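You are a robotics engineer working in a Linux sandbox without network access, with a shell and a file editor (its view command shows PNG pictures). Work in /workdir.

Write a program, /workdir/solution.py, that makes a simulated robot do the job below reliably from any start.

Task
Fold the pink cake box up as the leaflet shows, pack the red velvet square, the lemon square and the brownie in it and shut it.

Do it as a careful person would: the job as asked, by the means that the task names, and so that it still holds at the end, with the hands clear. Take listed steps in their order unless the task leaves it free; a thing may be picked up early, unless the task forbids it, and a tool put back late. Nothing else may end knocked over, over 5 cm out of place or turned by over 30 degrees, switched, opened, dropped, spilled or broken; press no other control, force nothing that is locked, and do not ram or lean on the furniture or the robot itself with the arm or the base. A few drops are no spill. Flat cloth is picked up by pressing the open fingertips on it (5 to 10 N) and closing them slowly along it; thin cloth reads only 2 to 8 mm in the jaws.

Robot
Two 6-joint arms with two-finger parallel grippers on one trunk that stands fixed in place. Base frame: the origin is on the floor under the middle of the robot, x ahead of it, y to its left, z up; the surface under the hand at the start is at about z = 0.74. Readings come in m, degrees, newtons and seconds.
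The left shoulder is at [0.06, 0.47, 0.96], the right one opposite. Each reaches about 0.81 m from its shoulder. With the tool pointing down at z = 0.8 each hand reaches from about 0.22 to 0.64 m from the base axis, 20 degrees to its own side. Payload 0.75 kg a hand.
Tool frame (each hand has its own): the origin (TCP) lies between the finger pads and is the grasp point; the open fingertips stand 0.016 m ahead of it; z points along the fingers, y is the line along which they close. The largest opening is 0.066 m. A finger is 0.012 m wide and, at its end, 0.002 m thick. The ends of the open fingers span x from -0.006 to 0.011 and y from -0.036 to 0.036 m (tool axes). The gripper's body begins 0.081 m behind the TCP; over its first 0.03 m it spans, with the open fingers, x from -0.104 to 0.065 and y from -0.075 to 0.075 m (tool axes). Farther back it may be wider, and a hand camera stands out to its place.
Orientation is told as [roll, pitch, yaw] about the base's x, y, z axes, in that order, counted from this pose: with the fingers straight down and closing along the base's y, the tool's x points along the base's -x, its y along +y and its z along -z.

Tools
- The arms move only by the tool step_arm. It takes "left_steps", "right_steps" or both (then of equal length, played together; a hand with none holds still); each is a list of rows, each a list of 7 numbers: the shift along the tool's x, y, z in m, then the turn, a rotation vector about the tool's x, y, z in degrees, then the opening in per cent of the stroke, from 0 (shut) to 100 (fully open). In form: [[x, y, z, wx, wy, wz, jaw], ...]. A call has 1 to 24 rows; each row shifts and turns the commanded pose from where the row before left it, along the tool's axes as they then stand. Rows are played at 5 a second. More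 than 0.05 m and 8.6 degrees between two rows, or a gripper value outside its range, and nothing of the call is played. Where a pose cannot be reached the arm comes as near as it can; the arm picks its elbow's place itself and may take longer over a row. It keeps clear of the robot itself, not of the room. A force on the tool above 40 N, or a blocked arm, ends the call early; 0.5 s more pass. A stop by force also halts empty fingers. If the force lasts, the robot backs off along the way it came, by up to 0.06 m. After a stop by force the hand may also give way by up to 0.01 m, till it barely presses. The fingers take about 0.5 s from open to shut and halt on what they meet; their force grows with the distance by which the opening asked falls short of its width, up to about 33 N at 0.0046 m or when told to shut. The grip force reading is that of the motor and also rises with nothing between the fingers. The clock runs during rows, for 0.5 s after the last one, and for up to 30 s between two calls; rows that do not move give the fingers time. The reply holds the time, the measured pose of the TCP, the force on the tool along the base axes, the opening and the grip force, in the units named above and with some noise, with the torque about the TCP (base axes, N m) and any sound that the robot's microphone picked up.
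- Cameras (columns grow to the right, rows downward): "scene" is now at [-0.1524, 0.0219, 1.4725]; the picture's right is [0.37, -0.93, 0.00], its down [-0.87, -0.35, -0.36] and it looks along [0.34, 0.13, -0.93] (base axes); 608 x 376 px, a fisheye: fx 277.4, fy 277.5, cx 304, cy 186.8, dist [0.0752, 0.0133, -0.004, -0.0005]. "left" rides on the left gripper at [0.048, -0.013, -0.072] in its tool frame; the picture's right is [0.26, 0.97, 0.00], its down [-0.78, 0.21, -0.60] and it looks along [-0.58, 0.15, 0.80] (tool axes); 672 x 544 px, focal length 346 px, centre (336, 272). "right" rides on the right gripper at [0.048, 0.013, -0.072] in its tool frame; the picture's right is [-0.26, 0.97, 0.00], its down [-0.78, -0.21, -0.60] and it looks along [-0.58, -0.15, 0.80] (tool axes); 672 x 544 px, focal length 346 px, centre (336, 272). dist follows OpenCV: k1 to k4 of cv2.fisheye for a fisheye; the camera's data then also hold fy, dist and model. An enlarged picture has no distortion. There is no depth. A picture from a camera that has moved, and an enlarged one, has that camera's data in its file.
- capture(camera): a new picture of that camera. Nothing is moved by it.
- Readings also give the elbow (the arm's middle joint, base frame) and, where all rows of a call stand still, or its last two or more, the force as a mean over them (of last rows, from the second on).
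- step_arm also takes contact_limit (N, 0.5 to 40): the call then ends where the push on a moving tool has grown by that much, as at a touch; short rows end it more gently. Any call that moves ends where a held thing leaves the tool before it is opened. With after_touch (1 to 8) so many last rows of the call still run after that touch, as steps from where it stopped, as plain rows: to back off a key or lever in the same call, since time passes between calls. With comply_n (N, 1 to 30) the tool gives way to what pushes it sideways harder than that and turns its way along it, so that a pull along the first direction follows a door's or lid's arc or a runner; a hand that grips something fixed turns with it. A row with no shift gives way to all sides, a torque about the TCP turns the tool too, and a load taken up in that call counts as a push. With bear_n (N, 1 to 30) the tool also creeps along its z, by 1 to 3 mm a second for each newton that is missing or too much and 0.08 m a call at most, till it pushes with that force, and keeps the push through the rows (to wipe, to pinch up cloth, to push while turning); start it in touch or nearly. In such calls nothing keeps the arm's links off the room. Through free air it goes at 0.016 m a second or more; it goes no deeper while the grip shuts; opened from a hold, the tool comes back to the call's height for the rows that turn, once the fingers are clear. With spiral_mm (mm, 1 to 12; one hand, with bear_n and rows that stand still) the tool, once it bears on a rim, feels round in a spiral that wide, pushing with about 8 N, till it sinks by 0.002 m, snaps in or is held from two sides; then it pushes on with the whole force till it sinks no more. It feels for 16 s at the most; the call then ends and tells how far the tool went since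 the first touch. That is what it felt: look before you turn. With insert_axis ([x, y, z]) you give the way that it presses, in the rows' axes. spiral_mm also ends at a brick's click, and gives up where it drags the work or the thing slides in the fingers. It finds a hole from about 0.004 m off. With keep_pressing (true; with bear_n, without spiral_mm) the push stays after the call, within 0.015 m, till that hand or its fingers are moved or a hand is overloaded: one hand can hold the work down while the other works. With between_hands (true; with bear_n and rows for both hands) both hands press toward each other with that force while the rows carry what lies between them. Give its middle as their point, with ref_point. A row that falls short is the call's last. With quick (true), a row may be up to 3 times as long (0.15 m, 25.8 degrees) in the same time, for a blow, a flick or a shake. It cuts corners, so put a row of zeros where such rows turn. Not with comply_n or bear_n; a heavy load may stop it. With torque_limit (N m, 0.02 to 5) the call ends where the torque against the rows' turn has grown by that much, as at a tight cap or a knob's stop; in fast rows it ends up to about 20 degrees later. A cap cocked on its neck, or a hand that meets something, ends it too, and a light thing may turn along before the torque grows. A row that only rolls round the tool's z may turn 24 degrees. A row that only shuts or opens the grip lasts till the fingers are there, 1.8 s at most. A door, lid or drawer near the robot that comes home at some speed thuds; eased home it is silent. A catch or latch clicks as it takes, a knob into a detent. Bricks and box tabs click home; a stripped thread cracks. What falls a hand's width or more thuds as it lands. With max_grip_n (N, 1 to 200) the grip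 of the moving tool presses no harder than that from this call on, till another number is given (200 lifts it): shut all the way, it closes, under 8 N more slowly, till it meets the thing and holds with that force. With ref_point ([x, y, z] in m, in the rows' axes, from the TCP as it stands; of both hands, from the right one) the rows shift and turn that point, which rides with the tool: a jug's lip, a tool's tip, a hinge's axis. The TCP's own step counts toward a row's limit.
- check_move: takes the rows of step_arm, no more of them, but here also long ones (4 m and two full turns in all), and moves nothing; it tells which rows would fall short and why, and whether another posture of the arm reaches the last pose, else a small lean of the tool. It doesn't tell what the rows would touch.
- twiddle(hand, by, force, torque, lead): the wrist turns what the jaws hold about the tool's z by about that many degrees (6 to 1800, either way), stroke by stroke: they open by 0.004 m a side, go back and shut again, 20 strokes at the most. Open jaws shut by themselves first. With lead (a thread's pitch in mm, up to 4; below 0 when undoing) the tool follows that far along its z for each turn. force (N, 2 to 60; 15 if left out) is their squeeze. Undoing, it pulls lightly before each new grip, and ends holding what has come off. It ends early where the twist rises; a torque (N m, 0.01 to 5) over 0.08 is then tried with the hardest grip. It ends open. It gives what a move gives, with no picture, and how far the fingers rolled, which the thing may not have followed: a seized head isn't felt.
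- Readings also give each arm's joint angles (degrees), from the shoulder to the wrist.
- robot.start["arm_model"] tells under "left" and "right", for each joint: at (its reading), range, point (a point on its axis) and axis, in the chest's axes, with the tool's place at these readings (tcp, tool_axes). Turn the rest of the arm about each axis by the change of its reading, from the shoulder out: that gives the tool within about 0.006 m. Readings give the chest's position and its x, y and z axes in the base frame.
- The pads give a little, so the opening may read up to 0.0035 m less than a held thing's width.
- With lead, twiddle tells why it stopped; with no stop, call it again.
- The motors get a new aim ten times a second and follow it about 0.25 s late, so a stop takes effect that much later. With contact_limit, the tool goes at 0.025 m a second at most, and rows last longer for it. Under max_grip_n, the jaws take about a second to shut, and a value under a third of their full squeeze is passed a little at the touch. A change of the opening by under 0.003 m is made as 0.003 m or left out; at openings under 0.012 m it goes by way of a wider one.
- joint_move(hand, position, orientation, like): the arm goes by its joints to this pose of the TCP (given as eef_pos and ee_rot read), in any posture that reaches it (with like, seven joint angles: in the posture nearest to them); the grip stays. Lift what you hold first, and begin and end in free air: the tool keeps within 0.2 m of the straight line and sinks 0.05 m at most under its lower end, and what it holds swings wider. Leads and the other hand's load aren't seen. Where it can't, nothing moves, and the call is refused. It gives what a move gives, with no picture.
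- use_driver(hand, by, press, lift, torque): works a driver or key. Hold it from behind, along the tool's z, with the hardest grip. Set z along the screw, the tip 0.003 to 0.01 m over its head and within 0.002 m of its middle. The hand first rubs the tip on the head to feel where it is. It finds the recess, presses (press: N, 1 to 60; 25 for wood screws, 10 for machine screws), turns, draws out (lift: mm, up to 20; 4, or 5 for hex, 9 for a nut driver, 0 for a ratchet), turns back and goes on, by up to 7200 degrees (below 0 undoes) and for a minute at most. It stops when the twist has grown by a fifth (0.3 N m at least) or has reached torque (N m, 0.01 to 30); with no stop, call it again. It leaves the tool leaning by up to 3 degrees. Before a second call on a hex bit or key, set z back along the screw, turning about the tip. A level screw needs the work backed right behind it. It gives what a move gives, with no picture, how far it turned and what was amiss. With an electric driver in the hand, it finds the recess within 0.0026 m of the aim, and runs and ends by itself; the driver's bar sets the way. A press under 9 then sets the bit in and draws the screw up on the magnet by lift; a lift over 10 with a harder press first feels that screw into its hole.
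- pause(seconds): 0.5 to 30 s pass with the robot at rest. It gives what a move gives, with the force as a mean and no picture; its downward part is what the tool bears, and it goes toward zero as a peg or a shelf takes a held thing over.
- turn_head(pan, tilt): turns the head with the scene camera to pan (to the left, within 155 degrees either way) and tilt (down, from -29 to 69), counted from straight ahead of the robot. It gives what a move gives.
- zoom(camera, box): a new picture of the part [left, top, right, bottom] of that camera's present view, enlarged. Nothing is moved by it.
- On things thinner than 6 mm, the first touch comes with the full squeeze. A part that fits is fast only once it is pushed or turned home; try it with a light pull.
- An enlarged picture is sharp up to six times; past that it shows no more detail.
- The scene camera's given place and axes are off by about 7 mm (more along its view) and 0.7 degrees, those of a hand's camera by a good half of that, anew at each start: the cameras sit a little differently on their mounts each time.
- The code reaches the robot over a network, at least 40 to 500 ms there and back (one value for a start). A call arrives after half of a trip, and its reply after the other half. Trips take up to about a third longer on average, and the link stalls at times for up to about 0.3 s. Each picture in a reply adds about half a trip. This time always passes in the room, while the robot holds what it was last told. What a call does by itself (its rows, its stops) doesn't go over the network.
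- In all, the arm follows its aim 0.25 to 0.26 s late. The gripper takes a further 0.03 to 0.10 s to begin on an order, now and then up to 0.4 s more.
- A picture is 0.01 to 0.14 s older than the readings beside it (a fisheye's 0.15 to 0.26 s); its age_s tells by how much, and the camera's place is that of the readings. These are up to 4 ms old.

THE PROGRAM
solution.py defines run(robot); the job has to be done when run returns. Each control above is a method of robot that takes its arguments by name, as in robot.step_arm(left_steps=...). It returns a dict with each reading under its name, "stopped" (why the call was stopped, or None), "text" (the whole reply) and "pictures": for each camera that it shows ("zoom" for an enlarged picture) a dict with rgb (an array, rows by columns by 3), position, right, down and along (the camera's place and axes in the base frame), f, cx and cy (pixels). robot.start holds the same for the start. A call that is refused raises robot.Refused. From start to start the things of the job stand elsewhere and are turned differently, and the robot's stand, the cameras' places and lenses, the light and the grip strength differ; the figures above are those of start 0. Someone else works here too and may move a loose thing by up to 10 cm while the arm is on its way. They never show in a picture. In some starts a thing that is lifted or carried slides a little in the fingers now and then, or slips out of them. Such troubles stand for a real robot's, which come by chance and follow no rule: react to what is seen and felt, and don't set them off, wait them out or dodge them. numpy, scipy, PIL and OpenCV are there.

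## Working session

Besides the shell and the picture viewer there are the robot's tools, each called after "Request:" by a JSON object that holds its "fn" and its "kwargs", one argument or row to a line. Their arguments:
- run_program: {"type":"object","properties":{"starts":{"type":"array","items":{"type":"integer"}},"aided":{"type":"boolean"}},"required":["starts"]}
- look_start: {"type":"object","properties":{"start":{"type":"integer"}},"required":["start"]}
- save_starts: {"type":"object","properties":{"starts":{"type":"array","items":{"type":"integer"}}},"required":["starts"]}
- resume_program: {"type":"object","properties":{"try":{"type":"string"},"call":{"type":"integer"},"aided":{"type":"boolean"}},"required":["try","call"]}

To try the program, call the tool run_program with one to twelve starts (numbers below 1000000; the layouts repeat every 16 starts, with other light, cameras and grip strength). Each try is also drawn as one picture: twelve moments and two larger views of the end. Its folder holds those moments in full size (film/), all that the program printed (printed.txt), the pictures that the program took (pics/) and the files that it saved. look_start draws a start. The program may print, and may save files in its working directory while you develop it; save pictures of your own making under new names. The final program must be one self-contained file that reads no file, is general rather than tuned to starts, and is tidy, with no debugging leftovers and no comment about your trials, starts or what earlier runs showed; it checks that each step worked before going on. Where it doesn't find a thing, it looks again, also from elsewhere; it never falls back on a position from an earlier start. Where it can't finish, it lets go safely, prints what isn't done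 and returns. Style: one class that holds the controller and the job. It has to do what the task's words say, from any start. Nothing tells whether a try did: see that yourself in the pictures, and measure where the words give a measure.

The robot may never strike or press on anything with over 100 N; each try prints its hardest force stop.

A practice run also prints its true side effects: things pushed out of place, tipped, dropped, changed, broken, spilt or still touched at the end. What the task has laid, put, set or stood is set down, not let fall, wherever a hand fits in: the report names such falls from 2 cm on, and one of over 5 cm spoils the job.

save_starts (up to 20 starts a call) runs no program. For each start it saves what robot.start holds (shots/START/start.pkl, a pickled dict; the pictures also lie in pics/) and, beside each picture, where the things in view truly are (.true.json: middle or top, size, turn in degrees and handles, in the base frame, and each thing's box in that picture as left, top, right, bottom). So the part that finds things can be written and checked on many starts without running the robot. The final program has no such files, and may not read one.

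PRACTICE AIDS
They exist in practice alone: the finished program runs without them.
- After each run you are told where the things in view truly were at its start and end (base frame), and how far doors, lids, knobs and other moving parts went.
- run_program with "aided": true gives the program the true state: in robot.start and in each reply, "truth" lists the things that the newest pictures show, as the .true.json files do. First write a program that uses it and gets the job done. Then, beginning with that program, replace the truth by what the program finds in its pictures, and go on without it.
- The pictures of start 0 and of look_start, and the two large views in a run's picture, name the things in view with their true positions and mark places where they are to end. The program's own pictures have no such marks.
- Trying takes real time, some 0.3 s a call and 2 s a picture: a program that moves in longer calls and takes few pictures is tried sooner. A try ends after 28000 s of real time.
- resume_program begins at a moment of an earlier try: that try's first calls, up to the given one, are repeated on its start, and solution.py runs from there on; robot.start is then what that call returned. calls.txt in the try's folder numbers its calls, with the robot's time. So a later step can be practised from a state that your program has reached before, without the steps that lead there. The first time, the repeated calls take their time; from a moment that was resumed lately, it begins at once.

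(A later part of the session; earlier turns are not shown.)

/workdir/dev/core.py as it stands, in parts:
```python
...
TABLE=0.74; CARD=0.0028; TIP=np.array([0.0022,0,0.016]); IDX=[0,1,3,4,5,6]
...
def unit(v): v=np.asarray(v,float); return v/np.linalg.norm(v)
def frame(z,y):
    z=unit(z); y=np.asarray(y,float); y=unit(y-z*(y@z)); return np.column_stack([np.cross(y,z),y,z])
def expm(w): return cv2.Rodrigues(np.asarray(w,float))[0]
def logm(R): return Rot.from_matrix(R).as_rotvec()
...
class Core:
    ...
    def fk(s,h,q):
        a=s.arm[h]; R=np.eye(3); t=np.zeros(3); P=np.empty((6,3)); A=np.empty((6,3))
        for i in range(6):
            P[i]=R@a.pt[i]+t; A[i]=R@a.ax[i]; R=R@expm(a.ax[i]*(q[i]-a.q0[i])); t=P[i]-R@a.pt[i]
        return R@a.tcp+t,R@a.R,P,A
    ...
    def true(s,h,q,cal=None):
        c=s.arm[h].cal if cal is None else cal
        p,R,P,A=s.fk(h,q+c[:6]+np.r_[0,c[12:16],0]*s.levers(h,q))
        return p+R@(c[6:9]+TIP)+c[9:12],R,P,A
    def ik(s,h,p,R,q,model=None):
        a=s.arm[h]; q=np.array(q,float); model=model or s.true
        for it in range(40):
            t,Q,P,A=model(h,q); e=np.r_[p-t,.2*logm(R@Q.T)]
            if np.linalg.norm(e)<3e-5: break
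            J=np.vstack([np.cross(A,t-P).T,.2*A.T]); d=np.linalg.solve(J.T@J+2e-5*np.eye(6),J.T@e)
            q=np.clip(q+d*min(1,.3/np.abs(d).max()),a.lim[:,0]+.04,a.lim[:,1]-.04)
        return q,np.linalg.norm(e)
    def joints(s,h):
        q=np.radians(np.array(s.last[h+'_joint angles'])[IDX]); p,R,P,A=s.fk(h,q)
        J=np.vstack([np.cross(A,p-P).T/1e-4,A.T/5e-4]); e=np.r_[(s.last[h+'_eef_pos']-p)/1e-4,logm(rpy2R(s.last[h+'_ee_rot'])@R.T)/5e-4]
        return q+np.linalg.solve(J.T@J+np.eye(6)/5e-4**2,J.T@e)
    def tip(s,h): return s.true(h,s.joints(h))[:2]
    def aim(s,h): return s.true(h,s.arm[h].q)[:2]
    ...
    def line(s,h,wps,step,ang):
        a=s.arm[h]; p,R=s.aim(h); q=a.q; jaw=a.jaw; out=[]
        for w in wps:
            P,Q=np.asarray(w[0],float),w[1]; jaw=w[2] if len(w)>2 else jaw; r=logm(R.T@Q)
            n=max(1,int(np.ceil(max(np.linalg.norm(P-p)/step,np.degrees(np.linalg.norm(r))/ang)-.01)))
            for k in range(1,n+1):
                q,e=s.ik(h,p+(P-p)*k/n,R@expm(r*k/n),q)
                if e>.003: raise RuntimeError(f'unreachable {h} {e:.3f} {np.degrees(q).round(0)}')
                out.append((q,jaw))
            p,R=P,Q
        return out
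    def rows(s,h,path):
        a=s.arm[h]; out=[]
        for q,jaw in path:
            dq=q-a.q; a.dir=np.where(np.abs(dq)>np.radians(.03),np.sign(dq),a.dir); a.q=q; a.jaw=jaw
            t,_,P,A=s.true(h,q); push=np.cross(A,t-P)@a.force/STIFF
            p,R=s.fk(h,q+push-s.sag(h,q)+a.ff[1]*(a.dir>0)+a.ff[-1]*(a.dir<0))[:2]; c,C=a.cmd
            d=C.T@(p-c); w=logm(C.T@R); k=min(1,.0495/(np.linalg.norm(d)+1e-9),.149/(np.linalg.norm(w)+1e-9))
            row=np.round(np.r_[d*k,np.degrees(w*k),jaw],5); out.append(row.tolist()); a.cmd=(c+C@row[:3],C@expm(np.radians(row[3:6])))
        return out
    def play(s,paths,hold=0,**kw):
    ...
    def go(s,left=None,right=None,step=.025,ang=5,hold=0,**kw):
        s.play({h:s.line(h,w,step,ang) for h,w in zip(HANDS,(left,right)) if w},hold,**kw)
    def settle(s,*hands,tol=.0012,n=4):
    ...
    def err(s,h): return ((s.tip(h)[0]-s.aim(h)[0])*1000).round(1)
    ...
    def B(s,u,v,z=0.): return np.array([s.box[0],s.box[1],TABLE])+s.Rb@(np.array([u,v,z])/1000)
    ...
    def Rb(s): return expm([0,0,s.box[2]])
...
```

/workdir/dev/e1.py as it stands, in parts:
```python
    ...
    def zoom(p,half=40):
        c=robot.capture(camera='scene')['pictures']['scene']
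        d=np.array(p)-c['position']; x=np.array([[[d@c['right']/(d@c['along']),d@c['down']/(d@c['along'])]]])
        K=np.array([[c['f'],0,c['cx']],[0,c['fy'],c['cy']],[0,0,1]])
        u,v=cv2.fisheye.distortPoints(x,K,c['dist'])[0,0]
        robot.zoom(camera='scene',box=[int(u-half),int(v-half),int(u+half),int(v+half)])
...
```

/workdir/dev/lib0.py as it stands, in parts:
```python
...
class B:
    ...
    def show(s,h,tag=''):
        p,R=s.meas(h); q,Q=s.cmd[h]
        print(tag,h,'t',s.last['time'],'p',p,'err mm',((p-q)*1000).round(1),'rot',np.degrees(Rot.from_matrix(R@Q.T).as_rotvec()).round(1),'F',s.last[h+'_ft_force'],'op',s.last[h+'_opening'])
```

View /tmp/g.png

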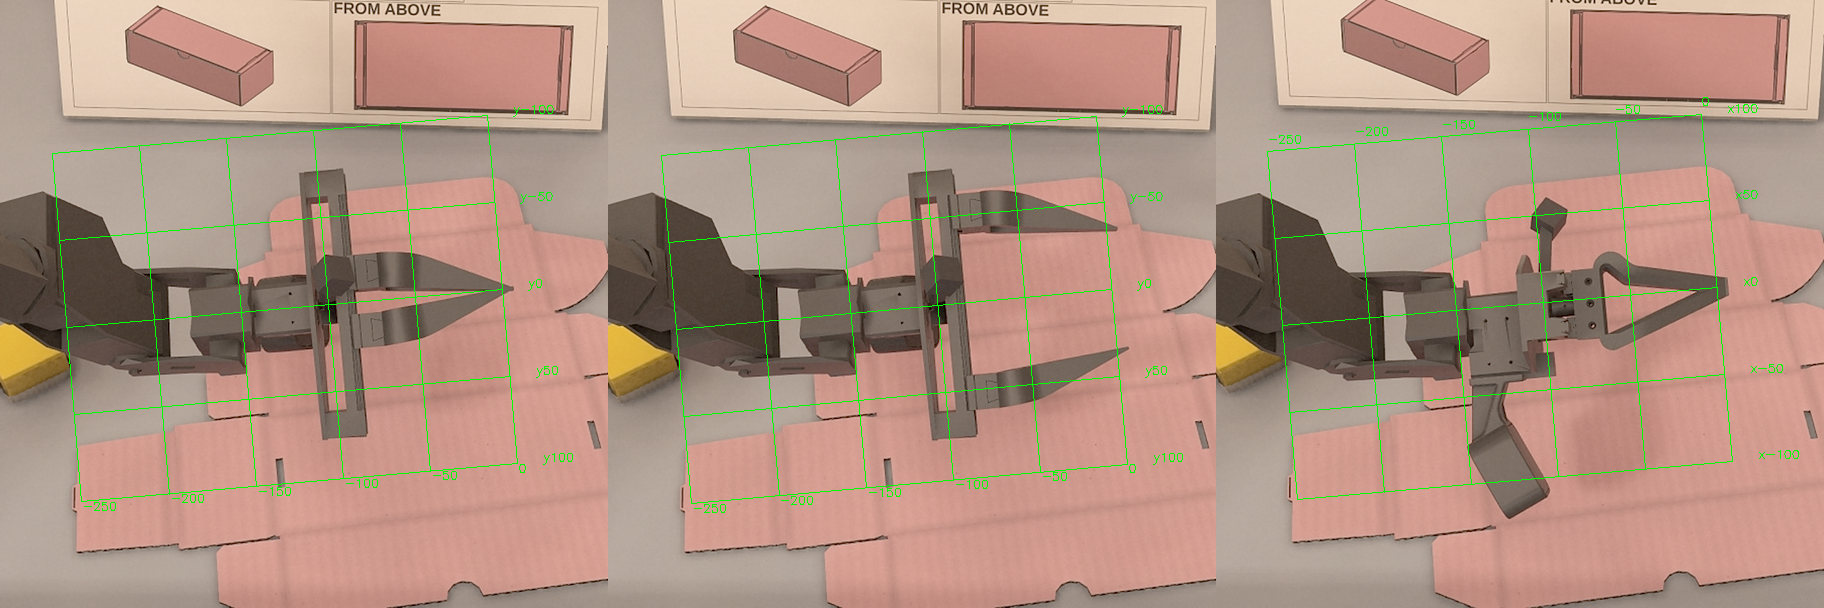

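```bash
cd /workdir
cat > dev/model.py <<'EOF'
def arcpts(c,r,a0,a1,n): return [(c[0]+r*np.cos(a),c[1]+r*np.sin(a)) for a in np.radians(np.linspace(a0,a1,n))]
def both(H): return H+[(u,-v) for u,v in H[::-1] if v]
PANELS={'base':(None,None,None,both([(-44,108),(44,108)])),
 'front':('base',(-44,0),(0,1),both(arcpts((-102,0),11,0,90,5)+[(-102,105),(-44,105)])),
 'back':('base',(44,0),(0,-1),both([(44,105),(102,105)])),
 'lid':('back',(102,0),(0,-1),both([(102,97.2),(186.2,97.2)])),
 'flap':('lid',(186.2,0),(0,-1),both([(186.2,92)]+arcpts((216.3,70.5),21.5,90,0,6)))}
for g,k in((1,'L'),(-1,'R')):
    for n,par,v,H in[('fear','front',105,[(-99.3,105),(-99.3,119),(-84.3,144),(-50.8,144),(-47.2,140.5),(-47.2,105)]),
      ('bear','back',105,[(47.2,105),(47.2,140.5),(50.8,144),(84.3,144),(99.3,119),(99.3,105)]),
      ('wing','lid',97.2,[(104.6,97.2),(105.7,106),(109.3,115),(122.3,131),(141,145),(162.8,145),(178.8,97.2)]),
      ('outer','base',108,[(-45.3,108),(-45.3,166),(45.3,166),(45.3,108)]),('top',k+'outer',166,[(-41.6,166),(-41.6,173),(41.6,173),(41.6,166)]),
      ('inner',k+'top',173,[(-41.6,173),(-38.6,227.6),(38.6,227.6),(41.6,173)])]:
        PANELS[k+n]=(par,(0,g*v),(g,0),[(u,g*w) for u,w in H][::g])
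def poses(ang):
    T={'base':(np.eye(3),np.zeros(3))}
    for n,(par,p,a,_) in PANELS.items():
        if par:
            R,t=T[par]; Q=expm(np.radians(ang.get(n,0))*np.array([*a,0.])); c=np.array([*p,1.4]); T[n]=(R@Q,t+R@(c-Q@c))
    return T
def sind(a): return np.sin(np.radians(a))
def cosd(a): return np.cos(np.radians(a))
class Job(Core):
    def ori(s,h,lean,x=None,y=None):
        """lean: (u,v) degrees by which the wrist stands off the vertical (v outward); x or y: wanted direction of that tool axis (left hand's terms)"""
        t=np.hypot(*lean); z=-np.array([lean[0]*sind(t)/max(t,1e-9),lean[1]*sind(t)/max(t,1e-9),cosd(t)])
        R=frame(z,np.cross(z,x) if y is None else y); M=np.diag([1.,SIDE[h],1]); return s.Rb@M@R@M
    def W(s,h,p,R,jaw=0,d=None,finger=0):
        """waypoint that puts the fingertip (its corner foremost along d) at box point p (v mirrored)"""
        m=np.array([1,SIDE[h],1]); o=np.array([0,finger*SIDE[h]*(jaw*.00033+.0011),0])
        if d is not None: o=o+np.clip(R.T@s.Rb@(unit(d)*m)*8,-1,1)*[.0049,.0011 if finger else .0022+jaw*.00033,0]
        return (s.B(*(np.array(p,float)*m))-R@o,R,jaw)
    def fly(s,z=150,**goals):
        paths={}
        for h,w in goals.items():
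            a=s.arm[h]; p,R=s.aim(h); P,Q,jaw=w; top=TABLE+z/1000
            up=s.line(h,[([p[0],p[1],max(top,p[2])],R)],.04,8); P1=np.array([P[0],P[1],max(top,P[2])]); q1=s.solve(h,P1,Q); q0=up[-1][0]
            n=int(max(np.abs(q1-q0).max()/.11,np.linalg.norm(P1[:2]-p[:2])/.035,2))+1; mid=[]
            for k in range(1,n+1):
                q=q0+(q1-q0)*k/n; t=s.true(h,q0)[0]; mid.append((s.ik(h,t+(P1-t)*k/n,s.true(h,q)[1],q)[0],jaw))
            keep=a.q; a.q=mid[-1][0]; down=s.line(h,[w],.03,8); a.q=keep; paths[h]=up+mid+down
        s.play(paths,1)
    def solve(s,h,p,R):
        best=None
        for roll in(-2,0,2):
            q,e=s.ik(h,p,R,np.r_[np.radians([45,10,85,0,60]),roll]*[SIDE[h]*0+1,1,1,1,1,1])
            if best is None or e+1e-4*abs(q[3])<best[0]: best=(e+1e-4*abs(q[3]),q)
        if best[0]>.003: raise RuntimeError(f'unreachable {h} {best[0]:.3f} {p} {np.degrees(best[1]).round(0)}')
        return best[1]
    def press(s,F=12,**spots):
        s.fly(z=spots.pop('z',100),**{h:s.W(h,(u,v,14),R,jaw,(0,0,-1)) for h,(u,v,R,jaw) in spots.items()}); s.settle(*spots,tol=.002)
        s.go(step=.004,**{h:[s.W(h,(u,v,2),R,jaw,(0,0,-1))] for h,(u,v,R,jaw) in spots.items()})
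        for h in spots: s.arm[h].force=np.array([0,0,-F*1.])
        s.play({h:[(s.arm[h].q,s.arm[h].jaw)] for h in spots},2)
    def lift(s,*hands,z=25):
        for h in hands: s.arm[h].force=np.zeros(3)
        s.go(step=.008,**{h:[(s.aim(h)[0]+[0,0,z/1000],s.aim(h)[1])] for h in hands})
    def slide(s,goal):
        spot=lambda h:(0,125,s.ori(h,(0,20),x=(-1,0,0)),0); s.press(**{h:spot(h) for h in HANDS}); b0=s.box.copy(); W={h:[] for h in HANDS}
        for k in np.linspace(.2,1,5):
            s.box=b0+(np.array(goal)-b0)*k
            for h in HANDS: u,v,R,_=spot(h); W[h].append(s.W(h,(u,v,2),R,0,(0,0,-1)))
        s.go(step=.004,hold=2,**W); s.lift(*HANDS)
    def state(s): return dict(super().state(),**{k:getattr(s,k) for k in('ang','off') if hasattr(s,k)})
EOF
cat > dev/dbg.py <<'EOF'
MOCK=False
class Count:
    def __init__(c,r,n): c.r=r; c.n=n; c.start=r.start; c.Refused=r.Refused
    def __getattr__(c,k):
        def f(**kw): c.n+=1; return getattr(c.r,k)(**kw)
        return f
def mark(s,name):
    print('MARK',name,s.r.n); S=s.state(); S['calls']=s.r.n; pickle.dump(S,open(name+'.pkl','wb'))
def load(robot,f):
    s=Job(robot); S=pickle.load(open('/workdir/runs/'+f,'rb')); s.ang={}
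    for h in HANDS: vars(s.arm[h]).update(S['arm'][h])
    for k,v in S.items():
        if k!='arm': setattr(s,k,v)
    s.r=Count(robot,getattr(s,'calls',47)); return s
def scene_box(s,p,half):
    if not hasattr(s,'sc'): s.sc=s.r.capture(camera='scene')['pictures']['scene']
    c=s.sc; d=np.array(p)-c['position']; x=np.array([[[d@c['right']/(d@c['along']),d@c['down']/(d@c['along'])]]])
    u,v=cv2.fisheye.distortPoints(x,np.array([[c['f'],0,c['cx']],[0,c['fy'],c['cy']],[0,0,1]]),c['dist'])[0,0]
    return [int(u-half),int(v-half),int(u+half),int(v+half)]
def short(n):
    w=n.replace('pink cake box','').split()
    if not w: return 'base'
    if w[0] in('left','right'): return w[0][0].upper()+{'front':'fear','back':'bear','lid':'wing','outer':'outer','wall':'top','inner':'inner'}[w[1]]
    return {'tuck':'flap'}.get(w[0],w[0])
def truthbox(T):
    A=poses({n:t['now'] for n,t in T.items() if 'now' in t}); M=[[0,0]]; X=[T['base']['centre'][:2]]
    for n,t in T.items():
        if 'pivot' in t and (PANELS[n][0]=='base' or PANELS[n][0] in T and PANELS[PANELS[n][0]][0]=='base'):
            par,p,a,H=PANELS[n]; p=np.array([*p,1.4])
            if n.endswith('ear'): p[0]=73.25*np.sign(H[0][0])
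            M.append((A[par][0]@p+A[par][1])[:2]/1000); X.append(t['pivot'][:2])
    M=np.array(M)@[1,1j]; X=np.array(X)@[1,1j]; a=np.angle(((X-X.mean())*(M-M.mean()).conj()).sum()) if len(M)>2 else np.radians(T['base']['yaw']+90); c=X.mean()-M.mean()*np.exp(1j*a)
    return np.array([c.real,c.imag,a])
def rep(s,tag='',at=(30,0,40),half=72,cam=None,use=False):
    if MOCK: return
    r=s.r.capture(camera=cam) if cam else s.r.zoom(camera='scene',box=scene_box(s,s.B(*at),half))
    T={short(t['name']):t for t in r.get('truth',[]) if t['name'].startswith('pink') and 'inside' not in t['name']}; s.truth=r.get('truth',[])
    s.ang.update({n:t['now'] for n,t in T.items() if 'now' in t}); pose=''
    if 'base' in T:
        b=truthbox(T)
        if not hasattr(s,'off'): s.off=s.box-b
        d=b+s.off-s.box; pose='d %.1f %.1f %.1f tilt %d'%(d[0]*1e3,d[1]*1e3,np.degrees(d[2]),T['base']['tilt'])
        if use: s.box=b+s.off
    print(tag,'|',' '.join('%s%d'%(n,round(T[n]['now'])) for n in PANELS if n in T and abs(T[n].get('now',0))>1),'|',pose,'|',*[h[0]+'%d,%d,%d'%tuple(s.err(h).round()) for h in HANDS])
    pickle.dump(dict(pic=list(r['pictures'].values())[0],truth=s.truth,tag=tag,box=s.box,off=getattr(s,'off',0),tips={h:s.tip(h) for h in HANDS}),open('v%03d.pk'%s.r.n,'wb'))
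EOF
cat > dev/mock.py <<'EOF'
"""dry run of solution.py: perfect tracking, no pictures; prints clearances"""
import sys,os,pickle,numpy as np,itertools,traceback
from scipy.spatial import cKDTree
os.chdir('/tmp'); G={'__name__':'m'}; exec(compile(open('/workdir/solution.py').read(),'/workdir/solution.py','exec'),G)
def boxpts(x,y,z,d=10):
    A=[np.linspace(a,b,int((b-a)/d)+2) for a,b in(x,y,z)]; P=np.array(list(itertools.product(*A))); return P[((P==P.min(0))|(P==P.max(0))).any(1)]
BODY=np.vstack([boxpts((-38,22),(-75,75),(-123,-97)),boxpts((22,66),(-24,24),(-115,-92)),boxpts((-122,-70),(-22,22),(-162,-113)),boxpts((-70,20),(-25,25),(-162,-123)),boxpts((-32,32),(-32,32),(-250,-162),15)])
def cloud(s,h,q,jaw):
    F=[(x,g*(jaw*.33+y),-d) for d in range(0,97,8) for g in(1,-1) for x in(-4.9-.35*min(d,70),0,4.9+.25*min(d,70)) for y in(.09*min(d,60),2.2+.42*min(d,55))]
    p,R,P,A=s.true(h,q); return p+np.vstack([BODY,F])@R.T/1000,len(BODY),P
class Mock:
    class Refused(Exception): pass
    def __init__(m):
        m.start=pickle.load(open('/workdir/shots/7/start.pkl','rb')); m.start['truth']=[]; m.n=0
    def reply(m):
        m.n+=1; r=dict(m.start); r['stopped']=None; r['text']='time'
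        for h in G['HANDS']:
            q=m.s.arm[h].q; p,R=m.s.fk(h,q)[:2]; r[h+'_eef_pos']=p; r[h+'_ee_rot']=G['R2rpy'](R); r[h+'_joint angles']=np.degrees(np.insert(q,2,0)); r[h+'_opening']=m.s.arm[h].jaw*.00066
        return r
    def __getattr__(m,k): return lambda **kw:m.reply()
m=Mock(); old=G['load']; seen={}
def load(robot,f):
    m.s=s=old(robot,f); s.last=m.reply(); s.snap=lambda h:None; play=s.play
    def checked(paths,hold=0,**kw):
        fr=traceback.extract_stack(); where=' < '.join(f'{f.name}:{f.lineno}' for f in fr[-2:0:-1][:3])
        for k in range(max(map(len,paths.values()))):
            C={h:cloud(s,h,*(paths[h][min(k,len(paths[h])-1)] if h in paths else (s.arm[h].q,s.arm[h].jaw))) for h in G['HANDS']}
            D={'hands':(cKDTree(C['left'][0]).query(C['right'][0],distance_upper_bound=.03)[0].min(),.015)}
            for h,(X,n,P) in C.items():
                D[h+' body-table']=(X[:n,2].min()-.74,.012); D[h+' platform']=(np.maximum(X[:,0]-.18,X[:,2]-.83).min(),.015)
            for k2,(d,lim) in D.items():
                if d<lim: seen[k2,where]=min(seen.get((k2,where),1),d)
        play(paths,hold,**kw)
    s.play=checked; return s
G['load']=load; G['print']=(lambda *a,**k:None) if len(sys.argv)<2 else print; G['MOCK']=True
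try: G['run'](m); print('mock ok',m.n,'calls')
finally:
    for (k,w),d in seen.items(): print('CLEAR %s %.0f mm @ %s'%(k,d*1e3,w))
EOF
cat > mk.sh <<'EOF'
#!/bin/bash
cd /workdir; cat dev/core.py dev/pnp2.py dev/model.py dev/steps.py dev/dbg.py "$@" > solution.py; python3 dev/mock.py $V 2>&1 | grep -v '^ *[~^]*$' | tail -${T:-12} | cut -c1-200
EOF
touch dev/steps.py
cat > dev/e12.py <<'EOF'
def run(robot):
    s=load(robot,'008_start7/state.pkl'); rep(s,'start')
    s.slide([.37,0,0]); rep(s,'slid',use=True)
    s.fly(**{h:s.W(h,(0,250,130),s.ori(h,(0,10),x=(-1,0,0))) for h in HANDS}); rep(s,'clear',use=True,half=80); mark(s,'a')
EOF
./mk.sh dev/e12.py
```

```text
mock ok 7 calls
```

Request:
{"fn": "resume_program", "kwargs": {
  "try": "runs/008_start7",
  "call": 47,
  "aided": true
}}

```text
start 7: the program ran to its end; ended at 73 s after 10 calls; force stops 0; side effects: none; picture: runs/019_start7/film.png
truly, at the start (base frame, m): pink cake box middle [0.347, -0.011, 0.741], turned -82.0 degrees; red velvet square middle [0.338, 0.334, 0.755], turned 145.0 degrees; pink cake box inside top [0.351, -0.011, 0.743], turned -82.0 degrees; lemon square middle [0.418, 0.264, 0.754], turned 124.0 degrees; brownie middle [0.433, -0.307, 0.752], turned -84.0 degrees; pink cake box front wall middle [0.275, -0.021, 0.741], turned to -0.0 degrees (shut 90.0, open 0.0); pink cake box right front ear middle [0.294, -0.144, 0.741], turned to -0.0 degrees (shut 90.0, open 0.0); pink cake box right outer wall middle [0.367, -0.147, 0.741], turned to -0.0 degrees (shut 90.0, open 0.0); pink cake box right wall top middle [0.371, -0.179, 0.741], turned to -0.0 degrees (shut 90.0, open 0.0); pink cake box back wall middle [0.42, -0.001, 0.741], turned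 to -0.0 degrees (shut 90.0, open 0.0); pink cake box right back ear middle [0.436, -0.124, 0.741], turned to 0.0 degrees (shut 90.0, open 0.0); pink cake box left front ear middle [0.259, 0.101, 0.741], turned to -0.0 degrees (shut 90.0, open 0.0); pink cake box right inner wall middle [0.376, -0.211, 0.741], turned to 0.0 degrees (shut 90.0, open 0.0); pink cake box left outer wall middle [0.328, 0.125, 0.741], turned to -0.0 degrees (shut 90.0, open 0.0); pink cake box left back ear middle [0.401, 0.121, 0.741], turned to 0.0 degrees (shut 90.0, open 0.0); pink cake box lid middle [0.491, 0.009, 0.741], turned to -0.0 degrees (shut 90.0, open 0.0)
truly, at the end (base frame, m): pink cake box middle [0.367, -0.005, 0.742], turned -87.0 degrees; red velvet square middle [0.338, 0.334, 0.755], turned 145.0 degrees; pink cake box inside top [0.371, -0.004, 0.743], turned -87.0 degrees; lemon square middle [0.418, 0.264, 0.754], turned 124.0 degrees; brownie middle [0.433, -0.307, 0.752], turned -84.0 degrees; pink cake box left inner wall middle [0.355, 0.196, 0.742], turned to 0.0 degrees (shut 90.0, open 0.0); pink cake box right inner wall middle [0.378, -0.206, 0.742], turned to -0.0 degrees (shut 90.0, open 0.0); pink cake box left wall top middle [0.357, 0.165, 0.742], turned to 0.1 degrees (shut 90.0, open 0.0); pink cake box right wall top middle [0.376, -0.174, 0.742], turned to 0.1 degrees (shut 90.0, open 0.0); pink cake box left outer wall middle [0.359, 0.133, 0.741], turned to -0.0 degrees (shut 90.0, open 0.0); pink cake box right outer wall middle [0.374, -0.142, 0.741], turned to -0.0 degrees (shut 90.0, open 0.0); pink cake box left back ear middle [0.431, 0.123, 0.742], turned to 0.0 degrees (shut 90.0, open 0.0); pink cake box left front ear middle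 [0.288, 0.115, 0.742], turned to 0.0 degrees (shut 90.0, open 0.0); pink cake box right front ear middle [0.302, -0.132, 0.742], turned to 0.0 degrees (shut 90.0, open 0.0); pink cake box right back ear middle [0.445, -0.124, 0.742], turned to 0.0 degrees (shut 90.0, open 0.0); butter cube middle [0.315, -0.433, 0.757], turned -85.0 degrees
truly, parts that move: pink cake box front wall turns from 90 (shut) to 0 (open) degrees: -0 at the start, -0 to -0 on the way, -0 at the end; pink cake box right front ear turns from 90 (shut) to 0 (open) degrees: -0 at the start, -0 to -0 on the way, 0 at the end; pink cake box right outer wall turns from 90 (shut) to 0 (open) degrees: -0 at the start, -0 to -0 on the way, -0 at the end; pink cake box right wall top turns from 90 (shut) to 0 (open) degrees: -0 at the start, -0 to 0.1 on the way, 0.1 at the end; pink cake box back wall turns from 90 (shut) to 0 (open) degrees: -0 at the start, -0 to -0 on the way, -0 at the end; pink cake box right back ear turns from 90 (shut) to 0 (open) degrees: 0 at the start, 0 to 0 on the way, 0 at the end; pink cake box left front ear turns from 90 (shut) to 0 (open) degrees: -0 at the start, -0 to -0 on the way, 0 at the end; pink cake box right inner wall turns from 90 (shut) to 0 (open) degrees: 0 at the start, 0 to 0 on the way, -0 at the end
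start |  | d 0.0 0.0 0.0 tilt 0 | l0,-1,0 r-1,0,0
slid |  | d -7.2 -2.7 2.5 tilt 0 | l0,1,-3 r-1,0,-2
clear |  | d 0.0 0.0 -0.0 tilt 0 | l0,-5,0 r1,1,2
MARK a 57
```

```bash
cd /workdir; cat > dev/steps.py <<'EOF'
def turn(s,h,R,c,w,rad,angs,F,jaw=40,out=0,brace=.6,show=0,lean=None):
    """carry the pad's tip edge round the hinge line through c; w: the level direction from the hinge to the flat panel's edge"""
    o=HANDS[h=='left']; m=np.array([1,SIDE[h],1]); w=np.array([*w,0.]); up=np.array([0,0,1.]); f0=s.arm[o].force.copy(); path=[]; rows={h:[],o:[]}
    for k,th in enumerate(angs):
        e=w*cosd(th)+up*sind(th); n=w*sind(th)-up*cosd(th); f=F(th) if callable(F) else F; Q=R(th) if callable(R) else R
        s.arm[h].force=-f*s.Rb@(e*m); s.arm[o].force=f0-brace*s.arm[h].force*[1,1,0]
        s.play({h:s.line(h,[s.W(h,np.array([*c,1.4])+rad*e+out*n,Q,jaw,-w-.3*up,1)],.004,5),o:[(s.arm[o].q,s.arm[o].jaw)]})
        if show and k%show==0: rep(s,f' th {th}')
    s.arm[h].force=np.zeros(3); s.arm[o].force=f0
def seat(s,h,R,p,w,jaw=40,z=60):
    w=np.array([*w,0.]); p=np.array([*p,0.]); W=lambda d,z:s.W(h,p+w*d+[0,0,z],R,jaw,-w-[0,0,.3],1)
    s.fly(z=z,**{h:W(3,7)}); s.settle(h,tol=.0008)
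    s.go(**{h:[W(3,0)]},step=.002,hold=1); s.go(**{h:[W(0,.5)]},step=.001,hold=1)
EOF
cat > dev/e13.py <<'EOF'
def probe(s):
    h='left'; R=s.ori(h,(-15,10),y=(-1,0,0))
    for z in(0,15,30):
        s.fly(**{h:s.W(h,(-60,60,z+5),R,40)}); d=s.arm[h].cmd[1].T@[-.005,0,0]
        if not MOCK: print(z,s.arm[h].cmd[0],s.r.check_move(left_steps=[[*d,0,0,0,40]]*24)['text'][:300])
def run(robot):
    s=load(robot,'019_start7/a.pkl'); probe(s); h='left'
    s.press(right=(20,-45,s.ori('right',(8,38),x=(0,1,0)),0))
    R=s.ori(h,(-12,8),y=(-1,0,0))
    seat(s,h,R,(-102,55),(-1,0)); rep(s,'seat')
    turn(s,h,R,(-44,55),(-1,0),58,range(0,46,5),8,out=.8,show=3)
    s.go(left=[s.W(h,(-100,55,55),R,40,(1,0,-.3),1),s.W(h,(-108,55,45),R,40,(1,0,-.3),1)],step=.006); rep(s,'rel'); mark(s,'a')
EOF
./mk.sh dev/e13.py
```

```text
Traceback (most recent call last):
  File "/workdir/dev/mock.py", line 36, in <module>
    try: G['run'](m); print('mock ok',m.n,'calls')
  File "/workdir/solution.py", line 327, in run
    s=load(robot,'019_start7/a.pkl'); probe(s); h='left'
  File "/workdir/solution.py", line 324, in probe
    s.fly(**{h:s.W(h,(-60,60,z+5),R,40)}); d=s.arm[h].cmd[1].T@[-.005,0,0]
  File "/workdir/solution.py", line 239, in fly
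    keep=a.q; a.q=mid[-1][0]; down=s.line(h,[w],.03,8); a.q=keep; paths[h]=up+mid+down
  File "/workdir/solution.py", line 70, in line
    if e>.003: raise RuntimeError(f'unreachable {h} {e:.3f} {np.degrees(q).round(0)}')
RuntimeError: unreachable left 0.009 [ 63.  35. 103. -19.  29. 173.]
```

```bash
cd /workdir; python3 - <<'EOF'
s=open('dev/model.py').read()
a=s.index("        m=np.array([1,SIDE[h],1]); o=np.array([0,finger"); b=s.index("    def fly")
s=s[:a]+"""        m=np.array([1,SIDE[h],1]); o=np.zeros(3)
        if d is not None:
            k=R.T@s.Rb@(unit(d)*m); o=np.clip(k*8,-1,1)*[.0049,.0022+jaw*.00033,0]
            if finger: o[1]=-np.sign(k[1])*jaw*.00033
        return (s.B(*(np.array(p,float)*m))-R@o,R,jaw)
"""+s[b:]
open('dev/model.py','w').write(s)
EOF
sed -i 's/y=(-1,0,0))/y=(1,0,0))/g; s/(-12,8)/(-12,12)/; s/,55)/,65)/g; s/,55,/,65,/g' dev/e13.py; ./mk.sh dev/e13.py
```

```text
mock ok 21 calls
CLEAR left platform 15 mm @ fly:242 < probe:326 < run:329
CLEAR left platform -7 mm @ fly:242 < seat:276 < run:332
CLEAR left platform -7 mm @ go:95 < seat:277 < run:332
CLEAR left platform -5 mm @ turn:271 < run:333
```

```bash
cd /workdir; cat > dev/e13a.py <<'EOF'
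import itertools
def boxpts(x,y,z): return np.array(list(itertools.product(x,y,z)))
BODY=np.vstack([boxpts((-38,22),(-75,75),(-123,-97)),boxpts((22,66),(-24,24),(-115,-92)),boxpts((-122,-70),(-22,22),(-162,-113))])/1000
def run(robot):
    s=load(robot,'019_start7/a.pkl'); h='left'
    for lean,z in(((-12,12),10),((-12,12),20),((-12,12),30),((0,10),10),((-30,10),10),((-30,10),40)):
        R=s.ori(h,lean,y=(1,0,0)); s.fly(z=60,**{h:s.W(h,(-40,60,z),R,40)}); d=s.arm[h].cmd[1].T@[-.005,0,0]
        X=s.arm[h].cmd[0]+(BODY+TIP)@s.arm[h].cmd[1].T; k=np.argsort(X[:,0]+X[:,2])[0]
        if not MOCK: print(lean,z,X[k],s.r.check_move(left_steps=[[*d,0,0,0,40]]*24)['text'][:200])
EOF
./mk.sh dev/e13a.py
```

```text
mock ok 7 calls
CLEAR left platform 13 mm @ fly:242 < run:329
```

Request:
{"fn": "resume_program", "kwargs": {
  "try": "runs/019_start7",
  "call": 57,
  "aided": true
}}

```text
start 7: the program ran to its end; ended at 89 s after 12 calls; force stops 0; side effects: none; picture: runs/020_start7/film.png
truly, at the start (base frame, m): pink cake box middle [0.347, -0.011, 0.741], turned -82.0 degrees; red velvet square middle [0.338, 0.334, 0.755], turned 145.0 degrees; pink cake box inside top [0.351, -0.011, 0.743], turned -82.0 degrees; lemon square middle [0.418, 0.264, 0.754], turned 124.0 degrees; brownie middle [0.433, -0.307, 0.752], turned -84.0 degrees; pink cake box front wall middle [0.275, -0.021, 0.741], turned to -0.0 degrees (shut 90.0, open 0.0); pink cake box right front ear middle [0.294, -0.144, 0.741], turned to -0.0 degrees (shut 90.0, open 0.0); pink cake box right outer wall middle [0.367, -0.147, 0.741], turned to -0.0 degrees (shut 90.0, open 0.0); pink cake box right wall top middle [0.371, -0.179, 0.741], turned to -0.0 degrees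 (shut 90.0, open 0.0); pink cake box back wall middle [0.42, -0.001, 0.741], turned to -0.0 degrees (shut 90.0, open 0.0); pink cake box right back ear middle [0.436, -0.124, 0.741], turned to 0.0 degrees (shut 90.0, open 0.0); pink cake box left front ear middle [0.259, 0.101, 0.741], turned to -0.0 degrees (shut 90.0, open 0.0); pink cake box right inner wall middle [0.376, -0.211, 0.741], turned to 0.0 degrees (shut 90.0, open 0.0); pink cake box left outer wall middle [0.328, 0.125, 0.741], turned to -0.0 degrees (shut 90.0, open 0.0); pink cake box left back ear middle [0.401, 0.121, 0.741], turned to 0.0 degrees (shut 90.0, open 0.0); pink cake box lid middle [0.491, 0.009, 0.741], turned to -0.0 degrees (shut 90.0, open 0.0)
truly, at the end (base frame, m): pink cake box middle [0.366, -0.004, 0.742], turned -87.0 degrees; red velvet square middle [0.338, 0.334, 0.755], turned 145.0 degrees; pink cake box inside top [0.37, -0.003, 0.743], turned -87.0 degrees; lemon square middle [0.418, 0.264, 0.754], turned 124.0 degrees; brownie middle [0.433, -0.307, 0.752], turned -84.0 degrees; pink cake box front wall middle [0.293, -0.008, 0.742], turned to 0.0 degrees (shut 90.0, open 0.0); pink cake box left front ear middle [0.288, 0.116, 0.742], turned to 0.0 degrees (shut 90.0, open 0.0); pink cake box left outer wall middle [0.358, 0.134, 0.742], turned to 0.0 degrees (shut 90.0, open 0.0); pink cake box left wall top middle [0.357, 0.166, 0.742], turned to 0.1 degrees (shut 90.0, open 0.0); pink cake box back wall middle [0.439, 0.0, 0.742], turned to -0.0 degrees (shut 90.0, open 0.0); pink cake box left back ear middle [0.43, 0.124, 0.742], turned to 0.0 degrees (shut 90.0, open 0.0); pink cake box right inner wall middle [0.377, -0.205, 0.742], turned to -0.0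 degrees (shut 90.0, open 0.0); pink cake box left inner wall middle [0.355, 0.197, 0.742], turned to 0.0 degrees (shut 90.0, open 0.0); pink cake box right wall top middle [0.375, -0.173, 0.742], turned to 0.1 degrees (shut 90.0, open 0.0); pink cake box right outer wall middle [0.373, -0.141, 0.742], turned to 0.0 degrees (shut 90.0, open 0.0); pink cake box right front ear middle [0.301, -0.131, 0.742], turned to 0.0 degrees (shut 90.0, open 0.0)
truly, parts that move: pink cake box front wall turns from 90 (shut) to 0 (open) degrees: -0 at the start, -0 to -0 on the way, 0 at the end; pink cake box right front ear turns from 90 (shut) to 0 (open) degrees: -0 at the start, -0 to -0 on the way, 0 at the end; pink cake box right outer wall turns from 90 (shut) to 0 (open) degrees: -0 at the start, -0 to -0 on the way, 0 at the end; pink cake box right wall top turns from 90 (shut) to 0 (open) degrees: -0 at the start, -0 to 0.1 on the way, 0.1 at the end; pink cake box back wall turns from 90 (shut) to 0 (open) degrees: -0 at the start, -0 to -0 on the way, -0 at the end; pink cake box right back ear turns from 90 (shut) to 0 (open) degrees: 0 at the start, 0 to 0 on the way, 0 at the end; pink cake box left front ear turns from 90 (shut) to 0 (open) degrees: -0 at the start, -0 to -0 on the way, 0 at the end; pink cake box right inner wall turns from 90 (shut) to 0 (open) degrees: 0 at the start, 0 to 0 on the way, -0 at the end
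(-12, 12) 10 [0.2294 0.086  0.8285] left hand would fall short: row 11, 12, 13, 14, 15, 16, 17, 18, 19, 20, 21, 22, 23, 24 (row 11: the arm would meet the robot's body; short by 0.003 m and 0.0 degrees; no clear posture reaches the last
(-12, 12) 20 [0.2293 0.086  0.8385] left hand would fall short: row 12, 13, 14, 15, 16, 17, 18, 19, 20, 21, 22, 23, 24 (row 12: the arm would meet the robot's body; short by 0.005 m and 0.0 degrees; no clear posture reaches the last pos
(-12, 12) 30 [0.2292 0.0861 0.8485] left hand would fall short: row 19, 20, 21, 22, 23, 24 (row 19: the arm would meet the robot's body; short by 0.005 m and 0.0 degrees; no clear posture reaches the last pose from here)
(0, 10) 10 [0.2472 0.0864 0.8486] left hand would fall short: row 22, 23, 24 (row 22: the arm would meet the robot's body; short by 0.005 m and 0.0 degrees; no clear posture reaches the last pose from here; it does with the tool turne
(-30, 10) 10 [0.2124 0.0727 0.7991] left hand would fall short: row 6, 7, 8, 9, 10, 11, 12, 13, 14, 15, 16, 17, 18, 19, 20, 21, 22, 23, 24 (row 6: the arm would meet the robot's body; short by 0.003 m and 0.0 degrees; no clear posture r
(-30, 10) 40 [0.2099 0.0782 0.8261] left hand would fall short: row 7, 8, 9, 10, 11, 12, 13, 14, 15, 16, 17, 18, 19, 20, 21, 22, 23, 24 (row 7: the arm would meet the robot's body; short by 0.005 m and 0.0 degrees; no clear posture reac
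```

```bash
cd /workdir; sed -i 's/np.maximum(X\[:,0\]-.18,X\[:,2\]-.83).min(),.015/np.maximum(X[:,0]-.185,X[:,2]-.843).min(),.006/' dev/mock.py
cat > dev/e13.py <<'EOF'
def run(robot):
    s=load(robot,'019_start7/a.pkl'); h='left'
    s.press(right=(20,-45,s.ori('right',(8,38),x=(0,1,0)),0))
    R=s.ori(h,(-12,12),y=(1,0,0))
    seat(s,h,R,(-102,65),(-1,0),jaw=100); rep(s,'seat')
    turn(s,h,R,(-44,65),(-1,0),58,range(0,46,5),8,out=.8,show=3,jaw=100)
    s.go(left=[s.W(h,(-98,65,52),R,100,(1,0,-.3),1),s.W(h,(-108,65,45),R,100,(1,0,-.3),1)],step=.006); rep(s,'rel'); mark(s,'a')
EOF
./mk.sh dev/e13.py
```

```text
mock ok 18 calls
CLEAR left platform 4 mm @ fly:242 < seat:276 < run:327
CLEAR left platform 2 mm @ go:95 < seat:277 < run:327
CLEAR left platform 5 mm @ turn:271 < run:328
```

Request:
{"fn": "resume_program", "kwargs": {
  "try": "runs/019_start7",
  "call": 57,
  "aided": true
}}

```text
start 7: the program ran to its end; ended at 106 s after 30 calls; force stops 0; side effects: cake box is still touched; picture: runs/021_start7/film.png
truly, at the start (base frame, m): pink cake box middle [0.347, -0.011, 0.741], turned -82.0 degrees; red velvet square middle [0.338, 0.334, 0.755], turned 145.0 degrees; pink cake box inside top [0.351, -0.011, 0.743], turned -82.0 degrees; lemon square middle [0.418, 0.264, 0.754], turned 124.0 degrees; brownie middle [0.433, -0.307, 0.752], turned -84.0 degrees; pink cake box front wall middle [0.275, -0.021, 0.741], turned to -0.0 degrees (shut 90.0, open 0.0); pink cake box right front ear middle [0.294, -0.144, 0.741], turned to -0.0 degrees (shut 90.0, open 0.0); pink cake box right outer wall middle [0.367, -0.147, 0.741], turned to -0.0 degrees (shut 90.0, open 0.0); pink cake box right wall top middle [0.371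, -0.179, 0.741], turned to -0.0 degrees (shut 90.0, open 0.0); pink cake box back wall middle [0.42, -0.001, 0.741], turned to -0.0 degrees (shut 90.0, open 0.0); pink cake box right back ear middle [0.436, -0.124, 0.741], turned to 0.0 degrees (shut 90.0, open 0.0); pink cake box left front ear middle [0.259, 0.101, 0.741], turned to -0.0 degrees (shut 90.0, open 0.0); pink cake box right inner wall middle [0.376, -0.211, 0.741], turned to 0.0 degrees (shut 90.0, open 0.0); pink cake box left outer wall middle [0.328, 0.125, 0.741], turned to -0.0 degrees (shut 90.0, open 0.0); pink cake box left back ear middle [0.401, 0.121, 0.741], turned to 0.0 degrees (shut 90.0, open 0.0); pink cake box lid middle [0.491, 0.009, 0.741], turned to -0.0 degrees (shut 90.0, open 0.0)
truly, at the end (base frame, m): pink cake box middle [0.369, -0.004, 0.741], turned -89.0 degrees; red velvet square middle [0.338, 0.334, 0.755], turned 145.0 degrees; pink cake box inside top [0.373, -0.004, 0.743], turned -89.0 degrees; lemon square middle [0.418, 0.264, 0.754], turned 124.0 degrees; brownie middle [0.433, -0.307, 0.752], turned -84.0 degrees; pink cake box back wall middle [0.442, -0.003, 0.742], turned to 0.0 degrees (shut 90.0, open 0.0); pink cake box front wall middle [0.296, -0.005, 0.742], turned to 0.1 degrees (shut 90.0, open 0.0); pink cake box left front ear middle [0.296, 0.119, 0.742], turned to 0.0 degrees (shut 90.0, open 0.0); pink cake box left back ear middle [0.438, 0.121, 0.742], turned to 0.0 degrees (shut 90.0, open 0.0); pink cake box left outer wall middle [0.367, 0.134, 0.742], turned to 0.0 degrees (shut 90.0, open 0.0); pink cake box lid middle [0.513, -0.002, 0.742], turned to -0.0 degrees (shut 90.0, open 0.0); pink cake box left wall top middle [0.366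, 0.166, 0.742], turned to 0.1 degrees (shut 90.0, open 0.0); pink cake box left lid wing middle [0.511, 0.116, 0.742], turned to 0.0 degrees (shut 90.0, open 0.0); pink cake box right back ear middle [0.442, -0.126, 0.742], turned to 0.0 degrees (shut 90.0, open 0.0); pink cake box left inner wall middle [0.366, 0.198, 0.742], turned to 0.0 degrees (shut 90.0, open 0.0); pink cake box right outer wall middle [0.371, -0.141, 0.742], turned to 0.1 degrees (shut 90.0, open 0.0)
truly, parts that move: pink cake box front wall turns from 90 (shut) to 0 (open) degrees: -0 at the start, -0 to 12 on the way, 0.1 at the end; pink cake box right front ear turns from 90 (shut) to 0 (open) degrees: -0 at the start, -0 to -0 on the way, 0 at the end; pink cake box right outer wall turns from 90 (shut) to 0 (open) degrees: -0 at the start, -0 to 0.1 on the way, 0.1 at the end; pink cake box right wall top turns from 90 (shut) to 0 (open) degrees: -0 at the start, -0 to 0.1 on the way, 0.1 at the end; pink cake box back wall turns from 90 (shut) to 0 (open) degrees: -0 at the start, -0 to -0 on the way, 0 at the end; pink cake box right back ear turns from 90 (shut) to 0 (open) degrees: 0 at the start, 0 to 0 on the way, 0 at the end; pink cake box left front ear turns from 90 (shut) to 0 (open) degrees: -0 at the start, -0 to -0 on the way, 0 at the end; pink cake box right inner wall turns from 90 (shut) to 0 (open) degrees: 0 at the start, 0 to 0 on the way, -0 at the end
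seat |  | d 0.4 1.0 -0.2 tilt 0 | l-2,-1,0 r-1,1,0
 th 0 |  | d 1.6 0.8 -1.0 tilt 0 | l5,1,0 r0,0,1
 th 15 | front12 | d 2.2 0.7 -1.1 tilt 0 | l5,1,-3 r0,0,1
 th 30 |  | d 2.4 1.3 -2.5 tilt 0 | l22,11,-1 r-1,0,1
 th 45 |  | d 2.3 1.2 -2.4 tilt 0 | l16,12,-4 r-1,0,1
rel |  | d 2.1 1.3 -2.5 tilt 0 | l0,-2,0 r-1,0,1
MARK a 87
```

```bash
cd /workdir; python3 - <<'EOF'
s=open('dev/core.py').read()
s=s.replace("""q=a.q; jaw=a.jaw; out=[]""","""q=a.q; jaw=a.jaw; f=a.force; out=[]""")
s=s.replace("""jaw=w[2] if len(w)>2 else jaw; r=logm(R.T@Q)""","""J=w[2] if len(w)>2 else jaw; F=w[3] if len(w)>3 else f; r=logm(R.T@Q)""")
s=s.replace("""out.append((q,jaw))
            p,R=P,Q""","""out.append((q,jaw+(J-jaw)*k/n,f+(F-f)*k/n))
            p,R,jaw,f=P,Q,J,F""")
s=s.replace("""for q,jaw in path:
            dq=q-a.q;""","""for q,jaw,*f in path:
            a.force=f[0] if f else a.force; dq=q-a.q;""")
open('dev/core.py','w').write(s)
EOF
cat > dev/steps.py <<'EOF'
def turn(s,h,R,c,w,rad,angs,F,jaw=40,out=0,brace=.6,step=.005):
    """carry the pad's tip edge round the hinge line through c; w: the level direction from the hinge to the flat panel's edge"""
    o=HANDS[h=='left']; m=np.array([1,SIDE[h],1]); w=np.array([*w,0.]); up=np.array([0,0,1.]); f0=s.arm[o].force*[0,0,1]; W=[]; at=lambda x,th:x(th) if callable(x) else x
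    for th in angs:
        e=w*cosd(th)+up*sind(th); n=w*sind(th)-up*cosd(th)
        W.append(s.W(h,np.array([*c,1.4])+at(rad,th)*e+out*n,at(R,th),at(jaw,th),-w-.3*up,1)+(-at(F,th)*s.Rb@(e*m),))
    path=s.line(h,W,step,5); s.play({h:path,o:[(s.arm[o].q,s.arm[o].jaw,f0-brace*f*[1,1,0]) for q,j,f in path]})
def seat(s,h,R,p,w,jaw=40,z=60):
    w=np.array([*w,0.]); p=np.array([*p,0.]); W=lambda d,z:s.W(h,p+w*d+[0,0,z],R,jaw,-w-[0,0,.3],1)
    s.fly(z=z,**{h:W(3,7)}); s.settle(h,tol=.0008)
    s.go(**{h:[W(3,0)]},step=.002,hold=1); s.go(**{h:[W(0,.5)]},step=.001,hold=1)
def relax(s):
    for h in HANDS: s.arm[h].force=s.arm[h].force*[0,0,1]*(s.arm[h].jaw==0)
    s.play({h:[(s.arm[h].q,s.arm[h].jaw)] for h in HANDS})
EOF
cat > dev/e13.py <<'EOF'
def run(robot):
    s=load(robot,'019_start7/a.pkl'); h='left'
    s.press(F=20,right=(20,-45,s.ori('right',(8,38),x=(0,1,0)),0))
    R=s.ori(h,(-12,12),y=(1,0,0))
    for F,A in((8,[[0,0],[3,6,9,12,15,18,21,24,27,30]]),(14,[[0,0],[3,6],[8,10],[12,14],[16,18],[20,22],[24,26],[28,30],[35,40,45]])):
        seat(s,h,R,(-102,65),(-1,0),jaw=100)
        for a in A: turn(s,h,R,(-44,65),(-1,0),58,a,F,out=.8,jaw=100); rep(s,f'{a[-1]} {s.last["left_ft_force"]}')
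        s.arm[h].force=np.zeros(3); s.go(left=[s.W(h,(-98,65,52),R,100,(1,0,-.3),1),s.W(h,(-108,65,45),R,100,(1,0,-.3),1)],step=.006); relax(s); rep(s,'rel',use=True); mark(s,'a')
        if s.ang.get('front',0)>4: break
EOF
./mk.sh dev/e13.py
```

```text
Traceback (most recent call last):
  File "/workdir/dev/mock.py", line 36, in <module>
    try: G['run'](m); print('mock ok',m.n,'calls')
  File "/workdir/solution.py", line 326, in run
    s.press(F=20,right=(20,-45,s.ori('right',(8,38),x=(0,1,0)),0))
  File "/workdir/solution.py", line 251, in press
    s.fly(z=spots.pop('z',100),**{h:s.W(h,(u,v,14),R,jaw,(0,0,-1)) for h,(u,v,R,jaw) in spots.items()}); s.settle(*spots,tol=.002)
  File "/workdir/solution.py", line 242, in fly
    s.play(paths,1)
  File "/workdir/dev/mock.py", line 27, in checked
    C={h:cloud(s,h,*(paths[h][min(k,len(paths[h])-1)] if h in paths else (s.arm[h].q,s.arm[h].jaw))) for h in G['HANDS']}
TypeError: cloud() takes 4 positional arguments but 5 were given
```

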